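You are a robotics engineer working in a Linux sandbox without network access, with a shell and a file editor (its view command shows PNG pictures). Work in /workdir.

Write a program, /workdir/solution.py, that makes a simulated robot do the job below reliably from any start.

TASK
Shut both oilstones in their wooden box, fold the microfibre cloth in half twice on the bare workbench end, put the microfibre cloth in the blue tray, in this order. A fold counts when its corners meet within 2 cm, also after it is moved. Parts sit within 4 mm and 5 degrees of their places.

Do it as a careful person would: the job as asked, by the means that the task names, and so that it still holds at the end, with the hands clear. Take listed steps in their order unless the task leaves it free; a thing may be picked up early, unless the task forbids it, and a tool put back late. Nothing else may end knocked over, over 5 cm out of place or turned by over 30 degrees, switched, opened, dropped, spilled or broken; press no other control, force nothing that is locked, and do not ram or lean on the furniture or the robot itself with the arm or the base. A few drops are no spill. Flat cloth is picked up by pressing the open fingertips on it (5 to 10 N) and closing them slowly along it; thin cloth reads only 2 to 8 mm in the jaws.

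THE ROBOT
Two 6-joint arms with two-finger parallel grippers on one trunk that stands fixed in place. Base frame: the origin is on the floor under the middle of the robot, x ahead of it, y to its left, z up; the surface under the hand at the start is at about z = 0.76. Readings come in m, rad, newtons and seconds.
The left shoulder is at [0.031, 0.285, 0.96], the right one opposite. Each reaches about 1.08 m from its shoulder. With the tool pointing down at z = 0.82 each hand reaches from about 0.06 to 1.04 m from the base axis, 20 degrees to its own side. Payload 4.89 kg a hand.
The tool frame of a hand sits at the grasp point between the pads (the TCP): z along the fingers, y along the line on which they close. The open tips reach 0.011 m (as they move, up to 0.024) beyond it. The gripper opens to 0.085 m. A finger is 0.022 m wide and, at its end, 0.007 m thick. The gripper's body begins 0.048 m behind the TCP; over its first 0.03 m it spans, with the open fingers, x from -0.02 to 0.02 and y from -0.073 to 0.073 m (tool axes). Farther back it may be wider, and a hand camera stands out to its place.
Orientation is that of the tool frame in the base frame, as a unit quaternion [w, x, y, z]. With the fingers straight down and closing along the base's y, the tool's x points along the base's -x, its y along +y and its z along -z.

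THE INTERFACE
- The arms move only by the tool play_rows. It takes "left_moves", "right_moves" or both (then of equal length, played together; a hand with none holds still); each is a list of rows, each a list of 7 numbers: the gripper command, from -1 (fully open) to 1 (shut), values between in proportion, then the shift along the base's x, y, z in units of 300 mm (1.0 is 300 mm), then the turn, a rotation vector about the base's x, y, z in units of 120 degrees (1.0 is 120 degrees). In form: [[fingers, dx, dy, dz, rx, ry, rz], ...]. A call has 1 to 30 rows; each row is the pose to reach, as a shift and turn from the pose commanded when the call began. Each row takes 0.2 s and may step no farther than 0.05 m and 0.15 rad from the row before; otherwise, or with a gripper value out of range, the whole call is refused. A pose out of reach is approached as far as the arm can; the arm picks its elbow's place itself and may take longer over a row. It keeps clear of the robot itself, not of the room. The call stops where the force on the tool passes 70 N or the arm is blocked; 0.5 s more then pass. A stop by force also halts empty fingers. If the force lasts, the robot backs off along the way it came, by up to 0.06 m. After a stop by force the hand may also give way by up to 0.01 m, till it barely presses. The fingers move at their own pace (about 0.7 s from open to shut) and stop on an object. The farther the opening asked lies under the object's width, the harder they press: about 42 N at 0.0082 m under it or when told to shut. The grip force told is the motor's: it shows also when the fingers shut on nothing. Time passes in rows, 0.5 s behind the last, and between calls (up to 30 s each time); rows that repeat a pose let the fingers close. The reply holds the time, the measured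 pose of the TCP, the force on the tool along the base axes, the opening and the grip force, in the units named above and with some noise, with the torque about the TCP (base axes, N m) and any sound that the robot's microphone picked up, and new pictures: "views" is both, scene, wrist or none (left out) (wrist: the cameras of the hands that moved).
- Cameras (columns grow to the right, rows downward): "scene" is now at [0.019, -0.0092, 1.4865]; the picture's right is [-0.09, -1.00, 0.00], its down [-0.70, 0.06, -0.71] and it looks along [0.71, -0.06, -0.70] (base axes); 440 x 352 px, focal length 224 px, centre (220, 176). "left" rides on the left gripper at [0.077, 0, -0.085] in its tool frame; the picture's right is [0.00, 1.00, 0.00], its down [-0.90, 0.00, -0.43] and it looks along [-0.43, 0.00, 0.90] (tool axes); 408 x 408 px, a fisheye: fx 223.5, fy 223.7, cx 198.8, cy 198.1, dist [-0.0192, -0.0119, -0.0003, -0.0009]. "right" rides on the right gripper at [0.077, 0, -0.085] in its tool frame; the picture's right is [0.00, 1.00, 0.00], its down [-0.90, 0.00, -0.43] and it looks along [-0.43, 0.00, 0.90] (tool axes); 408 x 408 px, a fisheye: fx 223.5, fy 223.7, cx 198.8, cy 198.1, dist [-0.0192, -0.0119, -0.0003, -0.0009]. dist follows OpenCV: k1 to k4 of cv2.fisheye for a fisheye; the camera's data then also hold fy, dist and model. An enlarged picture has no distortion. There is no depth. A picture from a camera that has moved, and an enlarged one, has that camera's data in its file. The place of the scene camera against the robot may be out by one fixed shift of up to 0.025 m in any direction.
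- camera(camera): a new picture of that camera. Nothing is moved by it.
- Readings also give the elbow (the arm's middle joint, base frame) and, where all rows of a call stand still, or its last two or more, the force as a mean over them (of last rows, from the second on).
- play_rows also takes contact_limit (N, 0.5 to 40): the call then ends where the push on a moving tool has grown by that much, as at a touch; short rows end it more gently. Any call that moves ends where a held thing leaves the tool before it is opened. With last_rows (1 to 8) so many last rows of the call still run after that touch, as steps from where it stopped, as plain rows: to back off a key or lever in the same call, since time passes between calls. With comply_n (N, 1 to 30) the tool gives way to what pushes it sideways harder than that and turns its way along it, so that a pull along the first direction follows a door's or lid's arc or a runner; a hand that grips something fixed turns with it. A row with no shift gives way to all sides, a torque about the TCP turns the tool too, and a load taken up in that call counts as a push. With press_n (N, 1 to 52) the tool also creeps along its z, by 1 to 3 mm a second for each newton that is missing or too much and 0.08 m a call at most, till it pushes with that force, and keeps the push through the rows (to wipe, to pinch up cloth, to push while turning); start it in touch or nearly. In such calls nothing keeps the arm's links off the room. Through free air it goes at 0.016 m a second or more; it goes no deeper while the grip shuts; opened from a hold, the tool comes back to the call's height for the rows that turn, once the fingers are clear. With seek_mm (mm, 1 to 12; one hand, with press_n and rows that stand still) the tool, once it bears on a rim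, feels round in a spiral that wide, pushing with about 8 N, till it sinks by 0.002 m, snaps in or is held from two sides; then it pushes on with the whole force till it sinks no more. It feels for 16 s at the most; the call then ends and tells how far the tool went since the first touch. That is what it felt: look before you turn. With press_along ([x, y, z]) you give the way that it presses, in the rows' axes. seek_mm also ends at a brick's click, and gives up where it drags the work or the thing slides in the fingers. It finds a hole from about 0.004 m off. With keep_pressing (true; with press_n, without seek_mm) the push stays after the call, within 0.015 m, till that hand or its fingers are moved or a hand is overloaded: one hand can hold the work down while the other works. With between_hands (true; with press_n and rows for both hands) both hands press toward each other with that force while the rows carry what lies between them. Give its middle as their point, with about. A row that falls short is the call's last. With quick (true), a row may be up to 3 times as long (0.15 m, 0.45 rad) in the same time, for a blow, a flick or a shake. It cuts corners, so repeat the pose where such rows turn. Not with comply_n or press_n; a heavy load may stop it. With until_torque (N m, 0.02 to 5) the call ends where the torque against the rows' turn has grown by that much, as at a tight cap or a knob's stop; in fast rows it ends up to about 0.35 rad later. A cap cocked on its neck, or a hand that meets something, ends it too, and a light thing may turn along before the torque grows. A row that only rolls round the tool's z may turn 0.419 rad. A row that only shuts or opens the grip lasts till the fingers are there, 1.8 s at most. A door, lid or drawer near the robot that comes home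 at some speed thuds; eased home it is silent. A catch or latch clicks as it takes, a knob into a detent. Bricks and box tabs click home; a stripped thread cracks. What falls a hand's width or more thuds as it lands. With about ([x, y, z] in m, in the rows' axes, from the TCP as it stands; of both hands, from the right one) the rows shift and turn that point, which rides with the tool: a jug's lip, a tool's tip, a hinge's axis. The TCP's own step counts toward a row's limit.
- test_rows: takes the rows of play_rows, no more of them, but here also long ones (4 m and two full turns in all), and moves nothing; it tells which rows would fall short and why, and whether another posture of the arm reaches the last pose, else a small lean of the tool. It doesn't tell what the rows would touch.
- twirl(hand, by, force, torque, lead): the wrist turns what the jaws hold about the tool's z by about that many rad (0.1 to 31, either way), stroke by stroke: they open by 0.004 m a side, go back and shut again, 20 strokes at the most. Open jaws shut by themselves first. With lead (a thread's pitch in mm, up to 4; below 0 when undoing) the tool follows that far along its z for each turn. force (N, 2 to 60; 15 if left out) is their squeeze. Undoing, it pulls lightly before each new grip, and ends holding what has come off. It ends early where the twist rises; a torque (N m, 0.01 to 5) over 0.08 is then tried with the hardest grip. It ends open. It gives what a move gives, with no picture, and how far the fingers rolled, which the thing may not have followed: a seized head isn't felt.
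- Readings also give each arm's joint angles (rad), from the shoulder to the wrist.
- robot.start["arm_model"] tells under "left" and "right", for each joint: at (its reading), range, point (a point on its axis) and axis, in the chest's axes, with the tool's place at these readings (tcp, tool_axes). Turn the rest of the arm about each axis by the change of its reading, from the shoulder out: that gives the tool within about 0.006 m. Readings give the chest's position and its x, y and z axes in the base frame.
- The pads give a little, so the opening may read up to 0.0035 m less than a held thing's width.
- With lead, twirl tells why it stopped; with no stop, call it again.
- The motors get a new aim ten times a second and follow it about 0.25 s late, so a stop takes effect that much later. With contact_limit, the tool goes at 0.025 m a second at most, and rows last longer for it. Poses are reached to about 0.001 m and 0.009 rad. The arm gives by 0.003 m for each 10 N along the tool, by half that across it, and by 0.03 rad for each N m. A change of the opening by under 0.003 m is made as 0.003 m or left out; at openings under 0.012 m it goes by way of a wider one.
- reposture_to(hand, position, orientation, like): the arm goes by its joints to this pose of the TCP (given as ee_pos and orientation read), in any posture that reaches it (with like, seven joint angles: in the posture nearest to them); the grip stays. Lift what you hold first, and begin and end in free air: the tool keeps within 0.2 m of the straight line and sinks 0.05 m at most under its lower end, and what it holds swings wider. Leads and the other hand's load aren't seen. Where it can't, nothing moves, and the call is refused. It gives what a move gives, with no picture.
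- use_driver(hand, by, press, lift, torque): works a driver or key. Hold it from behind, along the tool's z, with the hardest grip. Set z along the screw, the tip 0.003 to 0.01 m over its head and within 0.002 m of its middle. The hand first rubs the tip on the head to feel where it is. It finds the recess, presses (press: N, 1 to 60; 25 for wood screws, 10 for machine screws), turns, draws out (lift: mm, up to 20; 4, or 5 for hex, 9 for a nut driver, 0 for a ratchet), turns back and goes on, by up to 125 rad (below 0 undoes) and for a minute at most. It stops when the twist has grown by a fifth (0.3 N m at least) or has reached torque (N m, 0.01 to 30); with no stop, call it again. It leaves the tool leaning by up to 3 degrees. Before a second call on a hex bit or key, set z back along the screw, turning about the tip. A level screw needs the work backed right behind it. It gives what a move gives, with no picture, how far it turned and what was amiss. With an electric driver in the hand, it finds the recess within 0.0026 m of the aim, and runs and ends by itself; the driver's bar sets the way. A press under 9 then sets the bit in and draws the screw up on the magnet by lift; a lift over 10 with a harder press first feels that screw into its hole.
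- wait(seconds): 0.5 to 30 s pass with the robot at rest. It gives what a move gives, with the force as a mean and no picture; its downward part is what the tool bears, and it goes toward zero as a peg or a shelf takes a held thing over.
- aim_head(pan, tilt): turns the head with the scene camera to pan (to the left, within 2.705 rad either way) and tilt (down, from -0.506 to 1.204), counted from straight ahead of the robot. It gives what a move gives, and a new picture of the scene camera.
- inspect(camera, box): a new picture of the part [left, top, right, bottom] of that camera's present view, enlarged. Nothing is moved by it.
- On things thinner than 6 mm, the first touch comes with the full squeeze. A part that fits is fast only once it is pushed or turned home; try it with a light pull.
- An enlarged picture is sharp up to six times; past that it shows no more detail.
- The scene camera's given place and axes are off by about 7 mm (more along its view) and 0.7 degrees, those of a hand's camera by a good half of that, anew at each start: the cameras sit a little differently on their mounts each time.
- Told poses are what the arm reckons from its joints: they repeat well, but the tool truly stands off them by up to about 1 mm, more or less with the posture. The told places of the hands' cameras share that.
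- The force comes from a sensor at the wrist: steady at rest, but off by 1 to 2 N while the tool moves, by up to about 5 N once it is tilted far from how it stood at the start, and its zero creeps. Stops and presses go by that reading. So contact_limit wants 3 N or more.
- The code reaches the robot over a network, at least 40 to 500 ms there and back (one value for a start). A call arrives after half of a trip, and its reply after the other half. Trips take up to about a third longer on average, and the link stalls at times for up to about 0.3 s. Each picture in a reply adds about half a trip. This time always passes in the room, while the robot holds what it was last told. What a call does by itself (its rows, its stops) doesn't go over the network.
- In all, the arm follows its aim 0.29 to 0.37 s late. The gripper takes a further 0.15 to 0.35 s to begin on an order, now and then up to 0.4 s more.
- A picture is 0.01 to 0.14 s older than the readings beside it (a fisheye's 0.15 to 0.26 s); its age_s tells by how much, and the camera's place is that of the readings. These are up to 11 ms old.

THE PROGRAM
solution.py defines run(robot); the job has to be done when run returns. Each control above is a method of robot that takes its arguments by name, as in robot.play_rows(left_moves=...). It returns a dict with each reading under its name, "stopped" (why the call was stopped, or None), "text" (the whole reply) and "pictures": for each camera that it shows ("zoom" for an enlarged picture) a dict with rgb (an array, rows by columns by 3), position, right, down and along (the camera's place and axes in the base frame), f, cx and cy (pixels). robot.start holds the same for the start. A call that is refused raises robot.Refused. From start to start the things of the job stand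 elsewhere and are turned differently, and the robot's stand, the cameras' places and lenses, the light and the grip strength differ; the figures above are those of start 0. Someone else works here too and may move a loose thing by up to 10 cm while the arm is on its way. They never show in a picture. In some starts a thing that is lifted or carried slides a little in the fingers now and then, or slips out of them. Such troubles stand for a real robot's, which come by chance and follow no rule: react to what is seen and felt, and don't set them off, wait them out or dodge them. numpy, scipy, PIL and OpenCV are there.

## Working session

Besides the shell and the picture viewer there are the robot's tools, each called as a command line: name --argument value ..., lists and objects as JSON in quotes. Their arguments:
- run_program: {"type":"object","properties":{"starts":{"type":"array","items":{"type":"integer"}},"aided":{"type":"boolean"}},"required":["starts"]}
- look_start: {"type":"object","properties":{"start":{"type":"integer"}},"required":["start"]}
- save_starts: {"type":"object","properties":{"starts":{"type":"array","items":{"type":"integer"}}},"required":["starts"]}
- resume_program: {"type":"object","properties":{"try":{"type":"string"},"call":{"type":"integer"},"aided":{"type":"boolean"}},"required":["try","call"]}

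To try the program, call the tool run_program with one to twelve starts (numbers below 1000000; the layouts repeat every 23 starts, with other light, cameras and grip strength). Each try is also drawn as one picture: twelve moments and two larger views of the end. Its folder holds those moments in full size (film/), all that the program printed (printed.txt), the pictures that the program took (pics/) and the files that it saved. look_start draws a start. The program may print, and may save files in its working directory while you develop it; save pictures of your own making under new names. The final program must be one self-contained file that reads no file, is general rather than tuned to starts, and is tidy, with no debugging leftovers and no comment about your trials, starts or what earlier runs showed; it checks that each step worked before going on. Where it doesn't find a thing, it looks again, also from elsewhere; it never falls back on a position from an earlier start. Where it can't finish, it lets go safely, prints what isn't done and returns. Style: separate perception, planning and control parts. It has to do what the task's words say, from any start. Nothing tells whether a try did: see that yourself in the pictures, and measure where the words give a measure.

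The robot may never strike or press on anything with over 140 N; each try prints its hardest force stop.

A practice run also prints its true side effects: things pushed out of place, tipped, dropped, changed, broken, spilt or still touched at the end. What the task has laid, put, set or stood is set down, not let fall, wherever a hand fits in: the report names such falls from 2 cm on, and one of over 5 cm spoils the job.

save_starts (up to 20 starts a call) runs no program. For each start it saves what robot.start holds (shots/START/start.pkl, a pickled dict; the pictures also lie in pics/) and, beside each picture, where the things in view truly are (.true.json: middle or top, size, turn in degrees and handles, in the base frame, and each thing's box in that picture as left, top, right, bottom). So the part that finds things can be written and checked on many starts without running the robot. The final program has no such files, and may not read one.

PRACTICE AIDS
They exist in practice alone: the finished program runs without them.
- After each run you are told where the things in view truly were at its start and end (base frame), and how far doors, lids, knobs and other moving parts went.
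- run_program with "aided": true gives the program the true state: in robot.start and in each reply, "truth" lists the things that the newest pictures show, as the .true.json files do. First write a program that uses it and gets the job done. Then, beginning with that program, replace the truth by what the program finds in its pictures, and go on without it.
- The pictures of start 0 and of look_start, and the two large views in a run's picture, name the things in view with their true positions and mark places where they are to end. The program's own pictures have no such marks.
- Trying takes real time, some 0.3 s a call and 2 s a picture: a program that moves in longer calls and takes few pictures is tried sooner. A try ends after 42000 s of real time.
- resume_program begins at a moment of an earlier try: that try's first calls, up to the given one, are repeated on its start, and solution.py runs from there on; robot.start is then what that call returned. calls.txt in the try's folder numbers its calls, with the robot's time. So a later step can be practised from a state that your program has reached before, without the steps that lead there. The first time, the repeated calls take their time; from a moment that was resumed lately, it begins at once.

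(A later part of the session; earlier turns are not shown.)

run_program --starts '[23,24,25,26,27,29,30,32,33,34,35,37]' --aided true

```text
start 23: the program ran to its end; ended at 135 s after 69 calls; force stops 0; side effects: none; picture: runs/020_start23/film.png
truly, at the start (base frame, m): wooden box middle [0.885, -0.12, 0.769], turned 80.0 degrees; long oilstone middle [0.643, -0.265, 0.776], turned -89.0 degrees; short oilstone middle [0.644, -0.368, 0.776], turned -89.0 degrees; wooden lid middle [0.743, -0.312, 0.775], turned -93.0 degrees; microfibre cloth middle [0.773, 0.162, 0.763], its own corners [[0.605, 0.329, 0.763], [0.608, 0.005, 0.764], [0.931, 0.002, 0.763], [0.927, 0.325, 0.765]], 100% lying open; bare workbench end top [0.71, -0.04, 0.76], turned -90.0 degrees; hone tray top [0.693, -0.316, 0.764], turned -91.0 degrees; blue tray middle [0.693, -0.316, 0.77], turned -91.0 degrees; charger clip jaw middle [0.81, 0.419, 0.772], turned to -0.0 degrees (shut 0.0, open 22.0); charger clip middle [0.811, 0.417, 0.766], turned -80.0 degrees
truly, at the end (base frame, m): wooden box middle [0.886, -0.121, 0.769], turned 80.0 degrees; long oilstone middle [0.881, -0.15, 0.78], turned -100.0 degrees; short oilstone middle [0.894, -0.078, 0.78], turned -100.0 degrees; wooden lid middle [0.886, -0.121, 0.789], turned -100.0 degrees; microfibre cloth middle [0.773, 0.162, 0.763], its own corners [[0.605, 0.329, 0.763], [0.608, 0.005, 0.764], [0.931, 0.002, 0.763], [0.927, 0.325, 0.765]], 100% lying open; bare workbench end top [0.71, -0.04, 0.76], turned -90.0 degrees; hone tray top [0.693, -0.316, 0.764], turned -91.0 degrees; blue tray middle [0.693, -0.316, 0.77], turned -91.0 degrees; timber offcut middle [1.187, 0.153, 0.795],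 turned -60.0 degrees; charger clip jaw middle [0.81, 0.419, 0.772], turned to -0.0 degrees (shut 0.0, open 22.0); charger clip middle [0.811, 0.417, 0.766], turned -80.0 degrees; charger lead middle [0.782, 0.533, 0.786]; grey plastic tote middle [1.3, -0.13, 0.86], turned -86.0 degrees
truly, parts that move: charger clip jaw turns from 0 (shut) to 22 (open) degrees: -0 at the start, -0 to -0 on the way, -0 at the end

start 24: the program ran to its end; ended at 117 s after 67 calls; force stops 0; side effects: none; picture: runs/020_start24/film.png
truly, at the start (base frame, m): wooden box middle [0.862, -0.157, 0.769], turned -32.0 degrees; long oilstone middle [0.715, -0.328, 0.776], turned -176.0 degrees; short oilstone middle [0.612, -0.335, 0.776], turned -176.0 degrees; wooden lid middle [0.674, -0.43, 0.775], turned -180.0 degrees; microfibre cloth middle [0.752, 0.061, 0.763], its own corners [[0.606, 0.246, 0.763], [0.571, -0.076, 0.764], [0.887, -0.117, 0.766], [0.926, 0.204, 0.765]], 100% lying open; bare workbench end top [0.71, -0.14, 0.76], turned -90.0 degrees; hone tray top [0.667, -0.381, 0.764], turned -178.0 degrees; blue tray middle [0.667, -0.381, 0.77], turned -178.0 degrees
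truly, at the end (base frame, m): wooden box middle [0.862, -0.157, 0.769], turned -32.0 degrees; long oilstone middle [0.837, -0.141, 0.78], turned 148.0 degrees; short oilstone middle [0.9, -0.181, 0.78], turned 148.0 degrees; wooden lid middle [0.863, -0.157, 0.792], turned 147.0 degrees; microfibre cloth middle [0.752, 0.061, 0.763], its own corners [[0.606, 0.246, 0.763], [0.571, -0.076, 0.764], [0.887, -0.117, 0.767], [0.926, 0.204, 0.765]], 100% lying open; bare workbench end top [0.71, -0.14, 0.76], turned -90.0 degrees; hone tray top [0.667, -0.38, 0.764], turned -178.0 degrees; timber offcut middle [1.187, 0.053, 0.795], turned -60.0 degrees; blue tray middle [0.667, -0.38, 0.77], turned -178.0 degrees; grey plastic tote middle [1.3, -0.23, 0.86], turned -86.0 degrees; charger lead middle [0.782, 0.433, 0.786]; charger clip jaw middle [0.81, 0.319, 0.772], turned to -0.0 degrees (shut 0.0, open 22.0); old water pump middle [0.715, 0.611, 0.84], turned -90.0 degrees
truly, parts that move: charger clip jaw turns from 0 (shut) to 22 (open) degrees: -0 at the start, -0 to -0 on the way, -0 at the end

start 25: the program ran to its end; ended at 136 s after 67 calls; force stops 0; side effects: none; picture: runs/020_start25/film.png
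truly, at the start (base frame, m): wooden box middle [0.877, -0.126, 0.769], turned 65.0 degrees; long oilstone middle [0.594, -0.26, 0.776], turned -82.0 degrees; short oilstone middle [0.608, -0.362, 0.776], turned -82.0 degrees; wooden lid middle [0.699, -0.293, 0.775], turned -86.0 degrees; microfibre cloth middle [0.736, 0.16, 0.763], its own corners [[0.557, 0.315, 0.763], [0.582, -0.007, 0.764], [0.904, 0.011, 0.763], [0.88, 0.333, 0.765]], 100% lying open; bare workbench end top [0.71, -0.04, 0.76], turned -90.0 degrees; hone tray top [0.65, -0.304, 0.764], turned -84.0 degrees; blue tray middle [0.65, -0.304, 0.77], turned -84.0 degrees
truly, at the end (base frame, m): wooden box middle [0.878, -0.126, 0.769], turned 65.0 degrees; long oilstone middle [0.865, -0.153, 0.78], turned -115.0 degrees; short oilstone middle [0.896, -0.086, 0.78], turned 65.0 degrees; wooden lid middle [0.878, -0.126, 0.789], turned -115.0 degrees; microfibre cloth middle [0.736, 0.16, 0.763], its own corners [[0.557, 0.315, 0.763], [0.582, -0.007, 0.764], [0.904, 0.011, 0.763], [0.88, 0.333, 0.765]], 100% lying open; bare workbench end top [0.71, -0.04, 0.76], turned -90.0 degrees; hone tray top [0.65, -0.304, 0.764], turned -84.0 degrees; blue tray middle [0.65, -0.304, 0.77], turned -84.0 degrees; timber offcut middle [1.187, 0.153, 0.795], turned -60.0 degrees; charger clip jaw middle [0.81, 0.42, 0.772], turned to -0.0 degrees (shut 0.0, open 22.0); charger clip middle [0.811, 0.417, 0.766], turned -80.0 degrees; grey plastic tote middle [1.3, -0.13, 0.86], turned -86.0 degrees; charger lead middle [0.782, 0.533, 0.786]
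truly, parts that move: charger clip jaw turns from 0 (shut) to 22 (open) degrees: -0 at the start, -0 to -0 on the way, -0 at the end

start 26: the program ran to its end; ended at 159 s after 76 calls; force stops 0; side effects: none; picture: runs/020_start26/film.png
truly, at the start (base frame, m): wooden box middle [0.828, -0.281, 0.769], turned -92.0 degrees; long oilstone middle [0.664, -0.276, 0.776], turned 171.0 degrees; short oilstone middle [0.563, -0.259, 0.776], turned 171.0 degrees; wooden lid middle [0.602, -0.366, 0.775], turned 167.0 degrees; microfibre cloth middle [0.664, 0.077, 0.763], its own corners [[0.493, 0.241, 0.763], [0.502, -0.082, 0.764], [0.825, -0.08, 0.763], [0.816, 0.243, 0.765]], 100% lying open; bare workbench end top [0.66, -0.09, 0.76], turned -90.0 degrees; hone tray top [0.606, -0.316, 0.764], turned 169.0 degrees; blue tray middle [0.606, -0.316, 0.77], turned 169.0 degrees; charger clip jaw middle [0.76, 0.37, 0.772], turned to -0.0 degrees (shut 0.0, open 22.0); charger clip middle [0.761, 0.367, 0.766], turned -80.0 degrees
truly, at the end (base frame, m): wooden box middle [0.829, -0.281, 0.769], turned -92.0 degrees; long oilstone middle [0.83, -0.251, 0.78], turned -92.0 degrees; short oilstone middle [0.828, -0.325, 0.78], turned -92.0 degrees; wooden lid middle [0.829, -0.281, 0.789], turned -92.0 degrees; microfibre cloth middle [0.664, 0.077, 0.763], its own corners [[0.493, 0.241, 0.763], [0.502, -0.082, 0.764], [0.825, -0.08, 0.763], [0.816, 0.243, 0.765]], 100% lying open; bare workbench end top [0.66, -0.09, 0.76], turned -90.0 degrees; hone tray top [0.606, -0.316, 0.764], turned 169.0 degrees; blue tray middle [0.606, -0.316, 0.77], turned 169.0 degrees; charger clip jaw middle [0.76, 0.37, 0.772], turned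 to -0.0 degrees (shut 0.0, open 22.0); charger lead middle [0.732, 0.483, 0.786]; charger clip middle [0.761, 0.367, 0.766], turned -80.0 degrees; old water pump middle [0.665, 0.661, 0.84], turned -90.0 degrees; old battery charger middle [0.848, 0.475, 0.827], turned -80.0 degrees
truly, parts that move: charger clip jaw turns from 0 (shut) to 22 (open) degrees: -0 at the start, -0 to -0 on the way, -0 at the end

start 27: the program ran to its end; ended at 146 s after 76 calls; force stops 0; side effects: none; picture: runs/020_start27/film.png
truly, at the start (base frame, m): wooden box middle [0.941, -0.167, 0.769], turned -3.0 degrees; long oilstone middle [0.821, -0.322, 0.776], turned -173.0 degrees; short oilstone middle [0.718, -0.333, 0.776], turned -173.0 degrees; wooden lid middle [0.785, -0.426, 0.775], turned -177.0 degrees; microfibre cloth middle [0.787, 0.144, 0.763], its own corners [[0.62, 0.312, 0.763], [0.621, -0.011, 0.764], [0.944, -0.017, 0.763], [0.943, 0.306, 0.765]], 100% lying open; bare workbench end top [0.81, -0.09, 0.76], turned -90.0 degrees; hone tray top [0.775, -0.377, 0.764], turned -175.0 degrees; blue tray middle [0.775, -0.377, 0.77], turned -175.0 degrees
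truly, at the end (base frame, m): wooden box middle [0.941, -0.167, 0.769], turned -3.0 degrees; long oilstone middle [0.912, -0.165, 0.78], turned 177.0 degrees; short oilstone middle [0.986, -0.169, 0.78], turned 177.0 degrees; wooden lid middle [0.941, -0.167, 0.789], turned 178.0 degrees; microfibre cloth middle [0.787, 0.144, 0.763], its own corners [[0.62, 0.312, 0.763], [0.621, -0.011, 0.764], [0.944, -0.017, 0.763], [0.943, 0.306, 0.765]], 100% lying open; bare workbench end top [0.81, -0.09, 0.76], turned -90.0 degrees; hone tray top [0.775, -0.377, 0.764], turned -175.0 degrees; blue tray middle [0.775, -0.377, 0.77], turned -175.0 degrees; timber offcut middle [1.287, 0.103, 0.795], turned -60.0 degrees; grey plastic tote middle [1.4, -0.18, 0.86], turned -86.0 degrees

start 29: the program ran to its end; ended at 145 s after 65 calls; force stops 0; side effects: none; picture: runs/020_start29/film.png
truly, at the start (base frame, m): wooden box middle [0.911, -0.178, 0.769], turned -90.0 degrees; long oilstone middle [0.592, -0.269, 0.776], turned -85.0 degrees; short oilstone middle [0.6, -0.372, 0.776], turned -85.0 degrees; wooden lid middle [0.695, -0.308, 0.775], turned -89.0 degrees; microfibre cloth middle [0.683, 0.15, 0.763], its own corners [[0.513, 0.315, 0.763], [0.52, -0.009, 0.764], [0.843, -0.008, 0.763], [0.836, 0.315, 0.765]], 100% lying open; bare workbench end top [0.71, -0.04, 0.76], turned -90.0 degrees; hone tray top [0.645, -0.316, 0.764], turned -87.0 degrees; blue tray middle [0.645, -0.316, 0.77], turned -87.0 degrees; charger clip jaw middle [0.81, 0.42, 0.772], turned to -0.0 degrees (shut 0.0, open 22.0); charger clip middle [0.811, 0.417, 0.766], turned -80.0 degrees; charger lead middle [0.782, 0.533, 0.786]
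truly, at the end (base frame, m): wooden box middle [0.912, -0.178, 0.769], turned -90.0 degrees; long oilstone middle [0.912, -0.149, 0.78], turned -89.0 degrees; short oilstone middle [0.912, -0.223, 0.78], turned -90.0 degrees; wooden lid middle [0.912, -0.178, 0.789], turned -89.0 degrees; microfibre cloth middle [0.683, 0.15, 0.763], its own corners [[0.513, 0.315, 0.763], [0.52, -0.009, 0.764], [0.843, -0.008, 0.763], [0.836, 0.315, 0.765]], 100% lying open; bare workbench end top [0.71, -0.04, 0.76], turned -90.0 degrees; hone tray top [0.645, -0.316, 0.764], turned -87.0 degrees; blue tray middle [0.645, -0.316, 0.77], turned -87.0 degrees; grey plastic tote middle [1.3, -0.13, 0.86], turned -86.0 degrees; charger clip jaw middle [0.81, 0.42, 0.772], turned to -0.0 degrees (shut 0.0, open 22.0); timber offcut middle [1.187, 0.153, 0.795], turned -60.0 degrees; charger clip middle [0.811, 0.417, 0.766], turned -80.0 degrees; charger lead middle [0.782, 0.533, 0.786]
truly, parts that move: charger clip jaw turns from 0 (shut) to 22 (open) degrees: -0 at the start, -0 to -0 on the way, -0 at the end

start 30: the program ran to its end; ended at 182 s after 93 calls; force stops 0; side effects: none; picture: runs/020_start30/film.png
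truly, at the start (base frame, m): wooden box middle [0.938, -0.178, 0.769], turned -102.0 degrees; long oilstone middle [0.658, -0.265, 0.776], turned -88.0 degrees; short oilstone middle [0.66, -0.368, 0.776], turned -88.0 degrees; wooden lid middle [0.758, -0.31, 0.775], turned -92.0 degrees; microfibre cloth middle [0.837, 0.182, 0.763], its own corners [[0.659, 0.338, 0.763], [0.682, 0.016, 0.764], [1.005, 0.032, 0.763], [0.982, 0.354, 0.765]], 100% lying open; bare workbench end top [0.76, -0.04, 0.76], turned -90.0 degrees; hone tray top [0.708, -0.315, 0.764], turned -90.0 degrees; blue tray middle [0.708, -0.315, 0.77], turned -90.0 degrees
truly, at the end (base frame, m): wooden box middle [0.939, -0.178, 0.769], turned -102.0 degrees; long oilstone middle [0.945, -0.149, 0.78], turned -102.0 degrees; short oilstone middle [0.93, -0.221, 0.78], turned -102.0 degrees; wooden lid middle [0.94, -0.178, 0.789], turned -102.0 degrees; microfibre cloth middle [0.837, 0.182, 0.763], its own corners [[0.659, 0.338, 0.763], [0.682, 0.016, 0.764], [1.005, 0.032, 0.763], [0.982, 0.354, 0.765]], 100% lying open; bare workbench end top [0.76, -0.04, 0.76], turned -90.0 degrees; hone tray top [0.708, -0.315, 0.764], turned -90.0 degrees; blue tray middle [0.708, -0.315, 0.77], turned -90.0 degrees; timber offcut middle [1.237, 0.153, 0.795], turned -60.0 degrees; grey plastic tote middle [1.35, -0.13, 0.86], turned -86.0 degrees

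start 32: the program ran to its end; ended at 184 s after 100 calls; force stops 0; side effects: none; picture: runs/020_start32/film.png
truly, at the start (base frame, m): wooden box middle [0.888, -0.106, 0.769], turned 10.0 degrees; long oilstone middle [0.651, -0.276, 0.776], turned -88.0 degrees; short oilstone middle [0.654, -0.379, 0.776], turned -88.0 degrees; wooden lid middle [0.751, -0.32, 0.775], turned -92.0 degrees; microfibre cloth middle [0.825, 0.169, 0.763], its own corners [[0.667, 0.345, 0.763], [0.651, 0.022, 0.764], [0.974, 0.0, 0.763], [0.989, 0.323, 0.765]], 100% lying open; bare workbench end top [0.76, -0.04, 0.76], turned -90.0 degrees; hone tray top [0.701, -0.326, 0.764], turned -90.0 degrees; blue tray middle [0.701, -0.326, 0.77], turned -90.0 degrees
truly, at the end (base frame, m): wooden box middle [0.889, -0.106, 0.769], turned 10.0 degrees; long oilstone middle [0.86, -0.111, 0.78], turned -170.0 degrees; short oilstone middle [0.932, -0.098, 0.78], turned 10.0 degrees; wooden lid middle [0.889, -0.105, 0.789], turned -169.0 degrees; microfibre cloth middle [0.825, 0.169, 0.763], its own corners [[0.667, 0.345, 0.763], [0.651, 0.022, 0.764], [0.974, 0.0, 0.763], [0.989, 0.323, 0.765]], 100% lying open; bare workbench end top [0.76, -0.04, 0.76], turned -90.0 degrees; hone tray top [0.701, -0.326, 0.764], turned -90.0 degrees; blue tray middle [0.701, -0.326, 0.77], turned -90.0 degrees; timber offcut middle [1.237, 0.153, 0.795], turned -60.0 degrees; grey plastic tote middle [1.35, -0.13, 0.86], turned -86.0 degrees

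start 33: the program ran to its end; ended at 124 s after 67 calls; force stops 0; side effects: none; picture: runs/020_start33/film.png
truly, at the start (base frame, m): wooden box middle [0.846, -0.085, 0.769], turned 56.0 degrees; long oilstone middle [0.63, -0.271, 0.776], turned -87.0 degrees; short oilstone middle [0.633, -0.374, 0.776], turned -87.0 degrees; wooden lid middle [0.731, -0.314, 0.775], turned -91.0 degrees; microfibre cloth middle [0.732, 0.2, 0.763], its own corners [[0.556, 0.359, 0.763], [0.575, 0.036, 0.764], [0.897, 0.048, 0.763], [0.879, 0.37, 0.765]], 100% lying open; bare workbench end top [0.71, -0.04, 0.76], turned -90.0 degrees; hone tray top [0.681, -0.32, 0.764], turned -89.0 degrees; blue tray middle [0.681, -0.32, 0.77], turned -89.0 degrees
truly, at the end (base frame, m): wooden box middle [0.846, -0.085, 0.769], turned 55.0 degrees; long oilstone middle [0.829, -0.11, 0.78], turned -125.0 degrees; short oilstone middle [0.871, -0.049, 0.78], turned -124.0 degrees; wooden lid middle [0.846, -0.086, 0.789], turned -125.0 degrees; microfibre cloth middle [0.732, 0.2, 0.763], its own corners [[0.556, 0.359, 0.763], [0.575, 0.036, 0.764], [0.897, 0.048, 0.763], [0.879, 0.37, 0.765]], 100% lying open; bare workbench end top [0.71, -0.04, 0.76], turned -90.0 degrees; hone tray top [0.681, -0.32, 0.764], turned -89.0 degrees; blue tray middle [0.681, -0.32, 0.77], turned -89.0 degrees; timber offcut middle [1.187, 0.153, 0.795], turned -60.0 degrees; charger clip jaw middle [0.81, 0.42, 0.772], turned to -0.0 degrees (shut 0.0, open 22.0); charger clip middle [0.811, 0.417, 0.766], turned -80.0 degrees; charger lead middle [0.782, 0.533, 0.786]
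truly, parts that move: charger clip jaw turns from 0 (shut) to 22 (open) degrees: -0 at the start, -0 to -0 on the way, -0 at the end

start 34: the program ran to its end; ended at 136 s after 65 calls; force stops 0; side effects: none; picture: runs/020_start34/film.png
truly, at the start (base frame, m): wooden box middle [0.913, -0.071, 0.769], turned -75.0 degrees; long oilstone middle [0.664, -0.268, 0.776], turned -87.0 degrees; short oilstone middle [0.668, -0.371, 0.776], turned -87.0 degrees; wooden lid middle [0.765, -0.311, 0.775], turned -91.0 degrees; microfibre cloth middle [0.817, 0.199, 0.763], its own corners [[0.643, 0.36, 0.763], [0.658, 0.037, 0.764], [0.981, 0.045, 0.763], [0.966, 0.367, 0.765]], 100% lying open; bare workbench end top [0.76, -0.04, 0.76], turned -90.0 degrees; hone tray top [0.715, -0.317, 0.764], turned -89.0 degrees; blue tray middle [0.715, -0.317, 0.77], turned -89.0 degrees
truly, at the end (base frame, m): wooden box middle [0.914, -0.071, 0.769], turned -75.0 degrees; long oilstone middle [0.906, -0.042, 0.78], turned -75.0 degrees; short oilstone middle [0.926, -0.114, 0.78], turned -75.0 degrees; wooden lid middle [0.914, -0.071, 0.789], turned 106.0 degrees; microfibre cloth middle [0.817, 0.199, 0.763], its own corners [[0.643, 0.36, 0.763], [0.658, 0.037, 0.764], [0.981, 0.045, 0.763], [0.966, 0.367, 0.765]], 100% lying open; bare workbench end top [0.76, -0.04, 0.76], turned -90.0 degrees; hone tray top [0.715, -0.317, 0.764], turned -89.0 degrees; blue tray middle [0.715, -0.317, 0.77], turned -89.0 degrees; timber offcut middle [1.237, 0.153, 0.795], turned -60.0 degrees

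start 35: the program ran to its end; ended at 134 s after 71 calls; force stops 0; side effects: none; picture: runs/020_start35/film.png
truly, at the start (base frame, m): wooden box middle [0.897, -0.137, 0.769], turned -12.0 degrees; long oilstone middle [0.875, -0.343, 0.776], turned -168.0 degrees; short oilstone middle [0.774, -0.363, 0.776], turned -168.0 degrees; wooden lid middle [0.848, -0.45, 0.775], turned -172.0 degrees; microfibre cloth middle [0.805, 0.072, 0.763], its own corners [[0.63, 0.232, 0.763], [0.647, -0.091, 0.764], [0.97, -0.081, 0.763], [0.953, 0.241, 0.765]], 100% lying open; bare workbench end top [0.76, -0.14, 0.76], turned -90.0 degrees; hone tray top [0.835, -0.401, 0.764], turned -170.0 degrees; blue tray middle [0.835, -0.401, 0.77], turned -170.0 degrees
truly, at the end (base frame, m): wooden box middle [0.898, -0.137, 0.769], turned -12.0 degrees; long oilstone middle [0.869, -0.13, 0.78], turned 167.0 degrees; short oilstone middle [0.941, -0.147, 0.78], turned 167.0 degrees; wooden lid middle [0.898, -0.137, 0.789], turned 167.0 degrees; microfibre cloth middle [0.805, 0.072, 0.763], its own corners [[0.63, 0.232, 0.763], [0.647, -0.091, 0.764], [0.97, -0.081, 0.763], [0.953, 0.241, 0.765]], 100% lying open; bare workbench end top [0.76, -0.14, 0.76], turned -90.0 degrees; hone tray top [0.835, -0.401, 0.764], turned -170.0 degrees; blue tray middle [0.835, -0.401, 0.77], turned -170.0 degrees; timber offcut middle [1.237, 0.053, 0.795], turned -60.0 degrees; grey plastic tote middle [1.35, -0.23, 0.86], turned -86.0 degrees; charger lead middle [0.832, 0.433, 0.786]; old water pump middle [0.765, 0.611, 0.84], turned -90.0 degrees

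start 37: the program ran to its end; ended at 143 s after 77 calls; force stops 0; side effects: none; picture: runs/020_start37/film.png
truly, at the start (base frame, m): wooden box middle [0.924, -0.156, 0.769], turned 7.0 degrees; long oilstone middle [0.963, -0.408, 0.776], turned 95.0 degrees; short oilstone middle [0.955, -0.306, 0.776], turned 95.0 degrees; wooden lid middle [0.86, -0.369, 0.775], turned 91.0 degrees; microfibre cloth middle [0.771, 0.129, 0.763], its own corners [[0.597, 0.29, 0.763], [0.612, -0.034, 0.764], [0.935, -0.025, 0.763], [0.92, 0.298, 0.765]], 100% lying open; bare workbench end top [0.76, -0.09, 0.76], turned -90.0 degrees; hone tray top [0.91, -0.361, 0.764], turned 93.0 degrees; blue tray middle [0.91, -0.361, 0.77], turned 93.0 degrees
truly, at the end (base frame, m): wooden box middle [0.924, -0.155, 0.769], turned 7.0 degrees; long oilstone middle [0.896, -0.159, 0.78], turned -173.0 degrees; wooden lid middle [0.925, -0.155, 0.789], turned 7.0 degrees; microfibre cloth middle [0.771, 0.129, 0.763], its own corners [[0.597, 0.29, 0.763], [0.612, -0.034, 0.764], [0.935, -0.025, 0.763], [0.92, 0.298, 0.765]], 100% lying open; bare workbench end top [0.76, -0.09, 0.76], turned -90.0 degrees; hone tray top [0.91, -0.361, 0.764], turned 93.0 degrees; blue tray middle [0.91, -0.361, 0.77], turned 93.0 degrees; timber offcut middle [1.237, 0.103, 0.795], turned -60.0 degrees; grey plastic tote middle [1.35, -0.18, 0.86], turned -86.0 degrees
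```

```bash
cd /workdir; for d in runs/020_start*; do echo "== $(basename $d) $(grep -h DONE $d/log.txt) downs: $(grep '  down' $d/log.txt | awk '{printf "%s:%s ", $2, $3}')"; grep -E "TROUBLE|EXCEPTION|STOP|TEXT|MISS" $d/log.txt | cut -c1-150; done
```

```text
== 020_start23 DONE 135.2 downs: 5:6.1 12:-1.1 5:-0.1 12:-0.6 5:-1.0 12:-1.1 
== 020_start24 DONE 117.2 downs: 5:0.6 12:0.6 5:8.1 5:0.8 12:0.5 5:1.9 12:1.7 
== 020_start25 DONE 135.6 downs: 5:-0.6 12:-1.8 5:8.6 5:-0.0 12:-0.0 5:-2.2 12:-2.3 
== 020_start26 DONE 158.6 downs: 5:-0.5 12:-0.8 5:0.5 12:0.2 5:2.9 12:2.2 
  STOP 57 stopped in row 8 (right hand): the held thing left the tool; the commanded pose is now the measured one
TROUBLE the wooden lid was lost or held up on its way
== 020_start27 DONE 145.2 downs: 5:0.3 12:0.2 5:9.1 5:0.7 12:0.7 5:-0.1 12:-0.0 
TROUBLE the fingers did not get hold of the short oilstone
== 020_start29 DONE 144.8 downs: 5:-1.0 12:-1.4 5:-0.2 12:-0.7 5:-0.7 12:-0.7 
== 020_start30 DONE 181.3 downs: 5:-1.1 12:-1.5 5:0.9 12:0.9 5:-0.5 12:-0.5 
  STOP 23 stopped in row 7 (right hand): the held thing left the tool; the commanded pose is now the measured one
TROUBLE the long oilstone was lost or held up on its way
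spot long oilstone 0.78 -0.1 [715.6, -225.4, 774.2] 86.3 13.9 moved 73.3 ERR ([0.6, 3.6, 1.2], 0.3, 14) MISS
spot long oilstone 0.74 -0.1 [716.8, -227.2, 775.7] 87.8 4.0 moved 73.1 ERR ([1.8, 1.8, 2.7], 1.8, 14) MISS
  STOP 57 stopped in row 9 (right hand): the held thing left the tool; the commanded pose is now the measured one
TROUBLE the short oilstone was lost or held up on its way
== 020_start32 DONE 184.0 downs: 5:1.2 12:1.1 5:8.8 5:3.3 12:1.3 5:-0.0 12:-0.0 
  STOP 39 stopped in row 5 (right hand): the held thing left the tool; the commanded pose is now the measured one
TROUBLE the short oilstone was lost or held up on its way
  STOP 49 stopped in row 5 (right hand): the held thing left the tool; the commanded pose is now the measured one
TROUBLE the short oilstone was lost or held up on its way
  STOP 79 stopped in row 12 (right hand): the held thing left the tool; the commanded pose is now the measured one
TROUBLE the wooden lid was lost or held up on its way
== 020_start33 DONE 123.9 downs: 5:5.5 12:-1.7 5:8.9 5:0.9 12:0.7 5:-0.9 12:-0.9 
== 020_start34 DONE 136.0 downs: 5:1.1 12:0.2 5:0.7 12:0.3 5:0.8 12:-0.1 
== 020_start35 DONE 133.6 downs: 5:0.1 12:0.1 5:8.5 5:0.2 12:0.2 5:0.4 12:0.4 
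== 020_start37 DONE 143.1 downs: 5:0.7 12:0.6 5:11.4 5:2.3 12:2.0 5:1.3 12:1.3 
  STOP 22 stopped in row 5 (right hand): the held thing left the tool; the commanded pose is now the measured one
TROUBLE the long oilstone was lost or held up on its way
```

```bash
cd /workdir; wc -l src/*.py dev/devlog.py dev/full.py dev/final.py; cat dev/full.py dev/final.py dev/devlog.py; cat src/a_head.py
```

```text
  161 src/a_head.py
  109 src/b_view.py
   75 src/c_calib.py
  152 src/d1_parts.py
   56 src/d2_cloth.py
  111 src/e1_plan.py
   90 src/e2_plan_cloth.py
  116 src/f_control.py
  268 src/g_job.py
  154 src/h_cloth.py
   59 dev/devlog.py
    2 dev/full.py
    6 dev/final.py
 1359 total
_run = run
def run(robot): dev_run(robot, _run)
# builds the clean solution.py from src
import glob, re
src = ''.join(open(f).read() for f in sorted(glob.glob('/workdir/src/*.py')))
src = '\n'.join(l for l in src.split('\n') if not l.strip().startswith('log(') and 'EDGE_SCORES' not in l)
src = re.sub(r'\n{4,}', '\n\n\n', src).rstrip() + '\n'
open('/workdir/solution.py', 'w').write(src)


import os as _os, re as _re, pickle as _pickle, time as _time
_log = open('log.txt', 'a')
def log(*a):
    print(*a, file=_log, flush=True)
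START = int((_re.findall(r'start(\d+)', _os.getcwd()) or [0])[-1])
TRUTH = {}
SHOTS = []
def note(rep):
    for t in rep.get('truth') or []: TRUTH[t['name']] = t
class Spy:
    def __init__(s, robot):
        s._r = robot; s.start = robot.start; s.Refused = robot.Refused; note(robot.start); s.n = 0
    def __getattr__(s, name):
        f = getattr(s._r, name)
        def call(**kw):
            rep = f(**kw); note(rep); s.n += 1; s.last = rep
            if rep.get('stopped') and 'changed by as much' not in rep['stopped']: log('  STOP', s.n, rep['stopped'][:200])
            for line in rep['text'].split('\n'):
                if 'joints allow' in line or line.startswith('taken'): continue
                if ':' not in line[:45] or any(w in line for w in ('sound', 'heard', 'short', 'thud')):
                    if 'changed by as much' not in line: log('  TEXT', s.n, line[:200])
            return rep
        return call
def true_pose(part):
    t = TRUTH[part.name]
    return flat_pose([t['centre'][0], t['centre'][1], t['centre'][2] - part.size[2] / 2], np.radians(t['yaw']))
def r(x, k=1000): return np.round(np.asarray(x) * k, 1).tolist()
def terr(part, pose):
    if part.name not in TRUTH: return None
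    t = true_pose(part)
    return r((pose - t)[:3, 3]), r(nearest_angle(yaw_of(pose) - yaw_of(t), 0, {BOX: 2 * np.pi, TRAY: np.pi / 2}.get(part, np.pi)), 57.3), TRUTH[part.name].get('tilt')
def trel(part):
    if part.name not in TRUTH or BOX.name not in TRUTH: return None
    e = np.linalg.inv(seat_in(true_pose(BOX), part)) @ true_pose(part)
    return r(e[:3, 3]), r(nearest_angle(yaw_of(e), 0, np.pi), 57.3), TRUTH[part.name].get('tilt')
_look = Rig.look
def _spy_look(self, camera):
    v = _look(self, camera)
    SHOTS.append(dict(n=self.robot.n, cam=camera, picture=v.picture, mount=np.array(v.calibration.mount), wood=np.array(v.calibration.wood), blocks=v.blocks, truth=dict(TRUTH), tool=self.tool(camera) if camera in HANDS else None))
    log(f'[{self.robot.n} {camera} t={self.reading["time_s"]}]')
    return v
Rig.look = _spy_look
def dev_run(robot, body):
    import traceback
    try: body(Spy(robot))
    except Exception as e: log('EXCEPTION', traceback.format_exc()); print('EXCEPTION', repr(e))
    _pickle.dump(SHOTS, open('shots.pkl', 'wb'))
def edge_scores():
    out = list(EDGE_SCORES); EDGE_SCORES.clear(); return 'scores', (min(out), max(out)) if out else None
def corner_error(at):
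    if CLOTH.name not in TRUTH: return None
    e = (at - np.array(TRUTH[CLOTH.name]['own_corners']))[:, :2]
    return [r(x) for x in e if np.linalg.norm(x) < 0.03]
def cloth_truth():
    if CLOTH.name not in TRUTH: return None
    K = np.array(TRUTH[CLOTH.name]['own_corners'])
    return 'TRUE', np.round((K - (0, 0, BENCH)) * 1000).astype(int).tolist(), [int(1000 * np.linalg.norm((K[i] - K[j])[:2])) for i, j in ((0, 3), (1, 2), (0, 1), (3, 2), (0, 2), (1, 3))]
"""Shut both oilstones in their box, fold the cloth twice and lay it in the tray.

Units are metres and radians, in the robot's base frame. Poses are 4x4 matrices.
The file has four parts: geometry, perception, planning and control, then the job.
"""
from contextlib import suppress
from dataclasses import dataclass
from functools import partial
from itertools import combinations, product

import cv2
import numpy as np
from scipy import ndimage
from scipy.optimize import least_squares
from scipy.spatial.transform import Rotation

HANDS = ("left", "right")
SIDE = {"left": 1.0, "right": -1.0}
UP = np.array([0.0, 0.0, 1.0])
OPEN = 0.085
CAMERA = (0.077, 0.0, 0.085)    # how far a hand's camera is behind and above its TCP

BENCH = 0.76
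TRAY_FLOOR = BENCH + 0.004
TRAY_RIM = BENCH + 0.020
STACK = 0.032                   # the height of the box with the stones in it
CARRY_HEIGHT = BENCH + 0.047
DROP = 0.019                    # how high over its seat a part is before it is lowered by feel
GATHERED = 0.016                # how far a pinch draws the cloth toward the pinched edge
WHITE = 252.0                   # the level at which the cameras saturate


@dataclass(frozen=True)
class Part:
    """A thing of known size. Its frame is in the middle of its underside, x along its length."""
    name: str
    size: tuple
    tint: tuple                     # red over green and green over blue, in logarithms, against the bench
    evidence: float = 0.0           # the share of its edges that must show before it counts as seen
    mistakable: float = 0.0         # the turn that leaves it looking much the same
    bevel: float = 0.0009
    pockets: tuple = ()             # (middle, length, width, height of the floor) of each pocket in its top
    seat: tuple = (0.0, 0.0, 0.0)   # where it belongs, in the frame of the box
    grip_depth: float = 0.0         # how far the fingertips reach below its top


CLOTH = Part("microfibre cloth", (0.323, 0.323, 0.003), (-0.175, -0.255))
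HALVED = Part("cloth folded once", (0.162, 0.326, 0.011), CLOTH.tint)
QUARTERED = Part("cloth folded twice", (0.166, 0.166, 0.018), CLOTH.tint)
TRAY = Part("blue tray", (0.232, 0.232, 0.020), (-0.43, -0.50), 0.65, bevel=0.002)
BOX = Part("wooden box", (0.156, 0.054, 0.018), (0.22, 0.35), 0.56, np.pi,
           pockets=((-0.030, 0.082, 0.042, 0.008), (0.045, 0.052, 0.042, 0.008)))
LONG_STONE = Part("long oilstone", (0.080, 0.040, 0.024), (0.45, 0.28), 0.64,
                  bevel=0.002, seat=(-0.030, 0.0, 0.008), grip_depth=0.012)
SHORT_STONE = Part("short oilstone", (0.050, 0.040, 0.024), (-0.125, -0.145), 0.60, np.pi / 2,
                   bevel=0.002, seat=(0.045, 0.0, 0.008), grip_depth=0.012)
LID = Part("wooden lid", (0.156, 0.054, 0.023), (0.23, 0.34), 0.62, seat=(0.0, 0.0, 0.018), grip_depth=0.017)


class Trouble(Exception):
    """A step did not work out."""


# ================================================================ geometry

def unit(vector):
    return np.asarray(vector, float) / np.linalg.norm(vector)


def direction(yaw):
    return np.array([np.cos(yaw), np.sin(yaw), 0.0])


def bearing(vector):
    return np.arctan2(vector[1], vector[0])


def nearest_angle(angle, reference, period):
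    """The angle, give or take whole periods, that lies nearest to the reference."""
    return reference + (angle - reference + period / 2) % period - period / 2


def transform(shift=(0, 0, 0), turn=(0, 0, 0)):
    pose = np.eye(4)
    pose[:3, :3] = Rotation.from_rotvec(turn).as_matrix()
    pose[:3, 3] = shift
    return pose


def flat_pose(position, yaw):
    return transform(position, yaw * UP)


def yaw_of(pose):
    return bearing(pose[:3, 0])


def tilt_of(pose):
    return np.arccos(min(abs(pose[2, 2]), 1.0))


def apply(pose, points):
    return np.asarray(points, float) @ pose[:3, :3].T + pose[:3, 3]


def shifted(pose, shift):
    return transform(shift) @ pose


def turned(pose, turn, about):
    """The pose, turned by a rotation vector about a point."""
    return transform(about, turn) @ transform(-np.asarray(about)) @ pose


def both_ways(pose):
    return pose, pose @ transform(turn=np.pi * UP)


def turned_like(pose, other):
    """The pose, or the same one end for end, whichever points more like another."""
    return max(both_ways(pose), key=lambda way: way[:3, 0] @ other[:3, 0])


def seat_in(box, part):
    return box @ transform(part.seat)


def corners_of(part, pose):
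    """The corners of a part's top, anticlockwise from the near left one."""
    return apply(pose, np.array([[-0.5, 0.5, 1], [-0.5, -0.5, 1], [0.5, -0.5, 1], [0.5, 0.5, 1]]) * part.size)


def pose_of(corners):
    """The pose on the bench of a rectangle, from its corners."""
    ahead, left = corners[2:].sum(0) - corners[:2].sum(0), corners[::3].sum(0) - corners[1:3].sum(0)
    return flat_pose((*corners.mean(0)[:2], BENCH), bearing(ahead + np.cross(left, UP)))


def overlaps(part, pose, point, margin=0.0):
    """Whether a point lies over a part, seen from above."""
    return bool((abs(apply(np.linalg.inv(pose), point)[:2]) < np.array(part.size[:2]) / 2 + margin).all())


def tool_pose(position, yaw, tilt=(0.0, 0.0)):
    """Fingers down, closing across the yaw, the camera behind; then tilted about x and y."""
    return transform(position, (*tilt, 0.0)) @ transform(turn=yaw * UP) @ np.diag([-1.0, 1.0, -1.0, 1.0])


def tool_coordinates(pose):
    """The inverse of tool_pose: x, y, z, yaw and the two tilts."""
    axis = np.cross(-UP, pose[:3, 2])
    tilt = axis * tilt_of(pose) / max(np.linalg.norm(axis), 1e-9)
    upright = transform(turn=-tilt) @ pose
    return np.array([*pose[:3, 3], bearing(-upright[:3, 0]), *tilt[:2]])


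def fingertip(opening):
    """How far the fingertips reach beyond the TCP."""
    return float(np.interp(opening, [0.02, 0.04, 0.054, 0.07, OPEN], [0.0238, 0.0223, 0.0198, 0.0159, 0.0107]))
```

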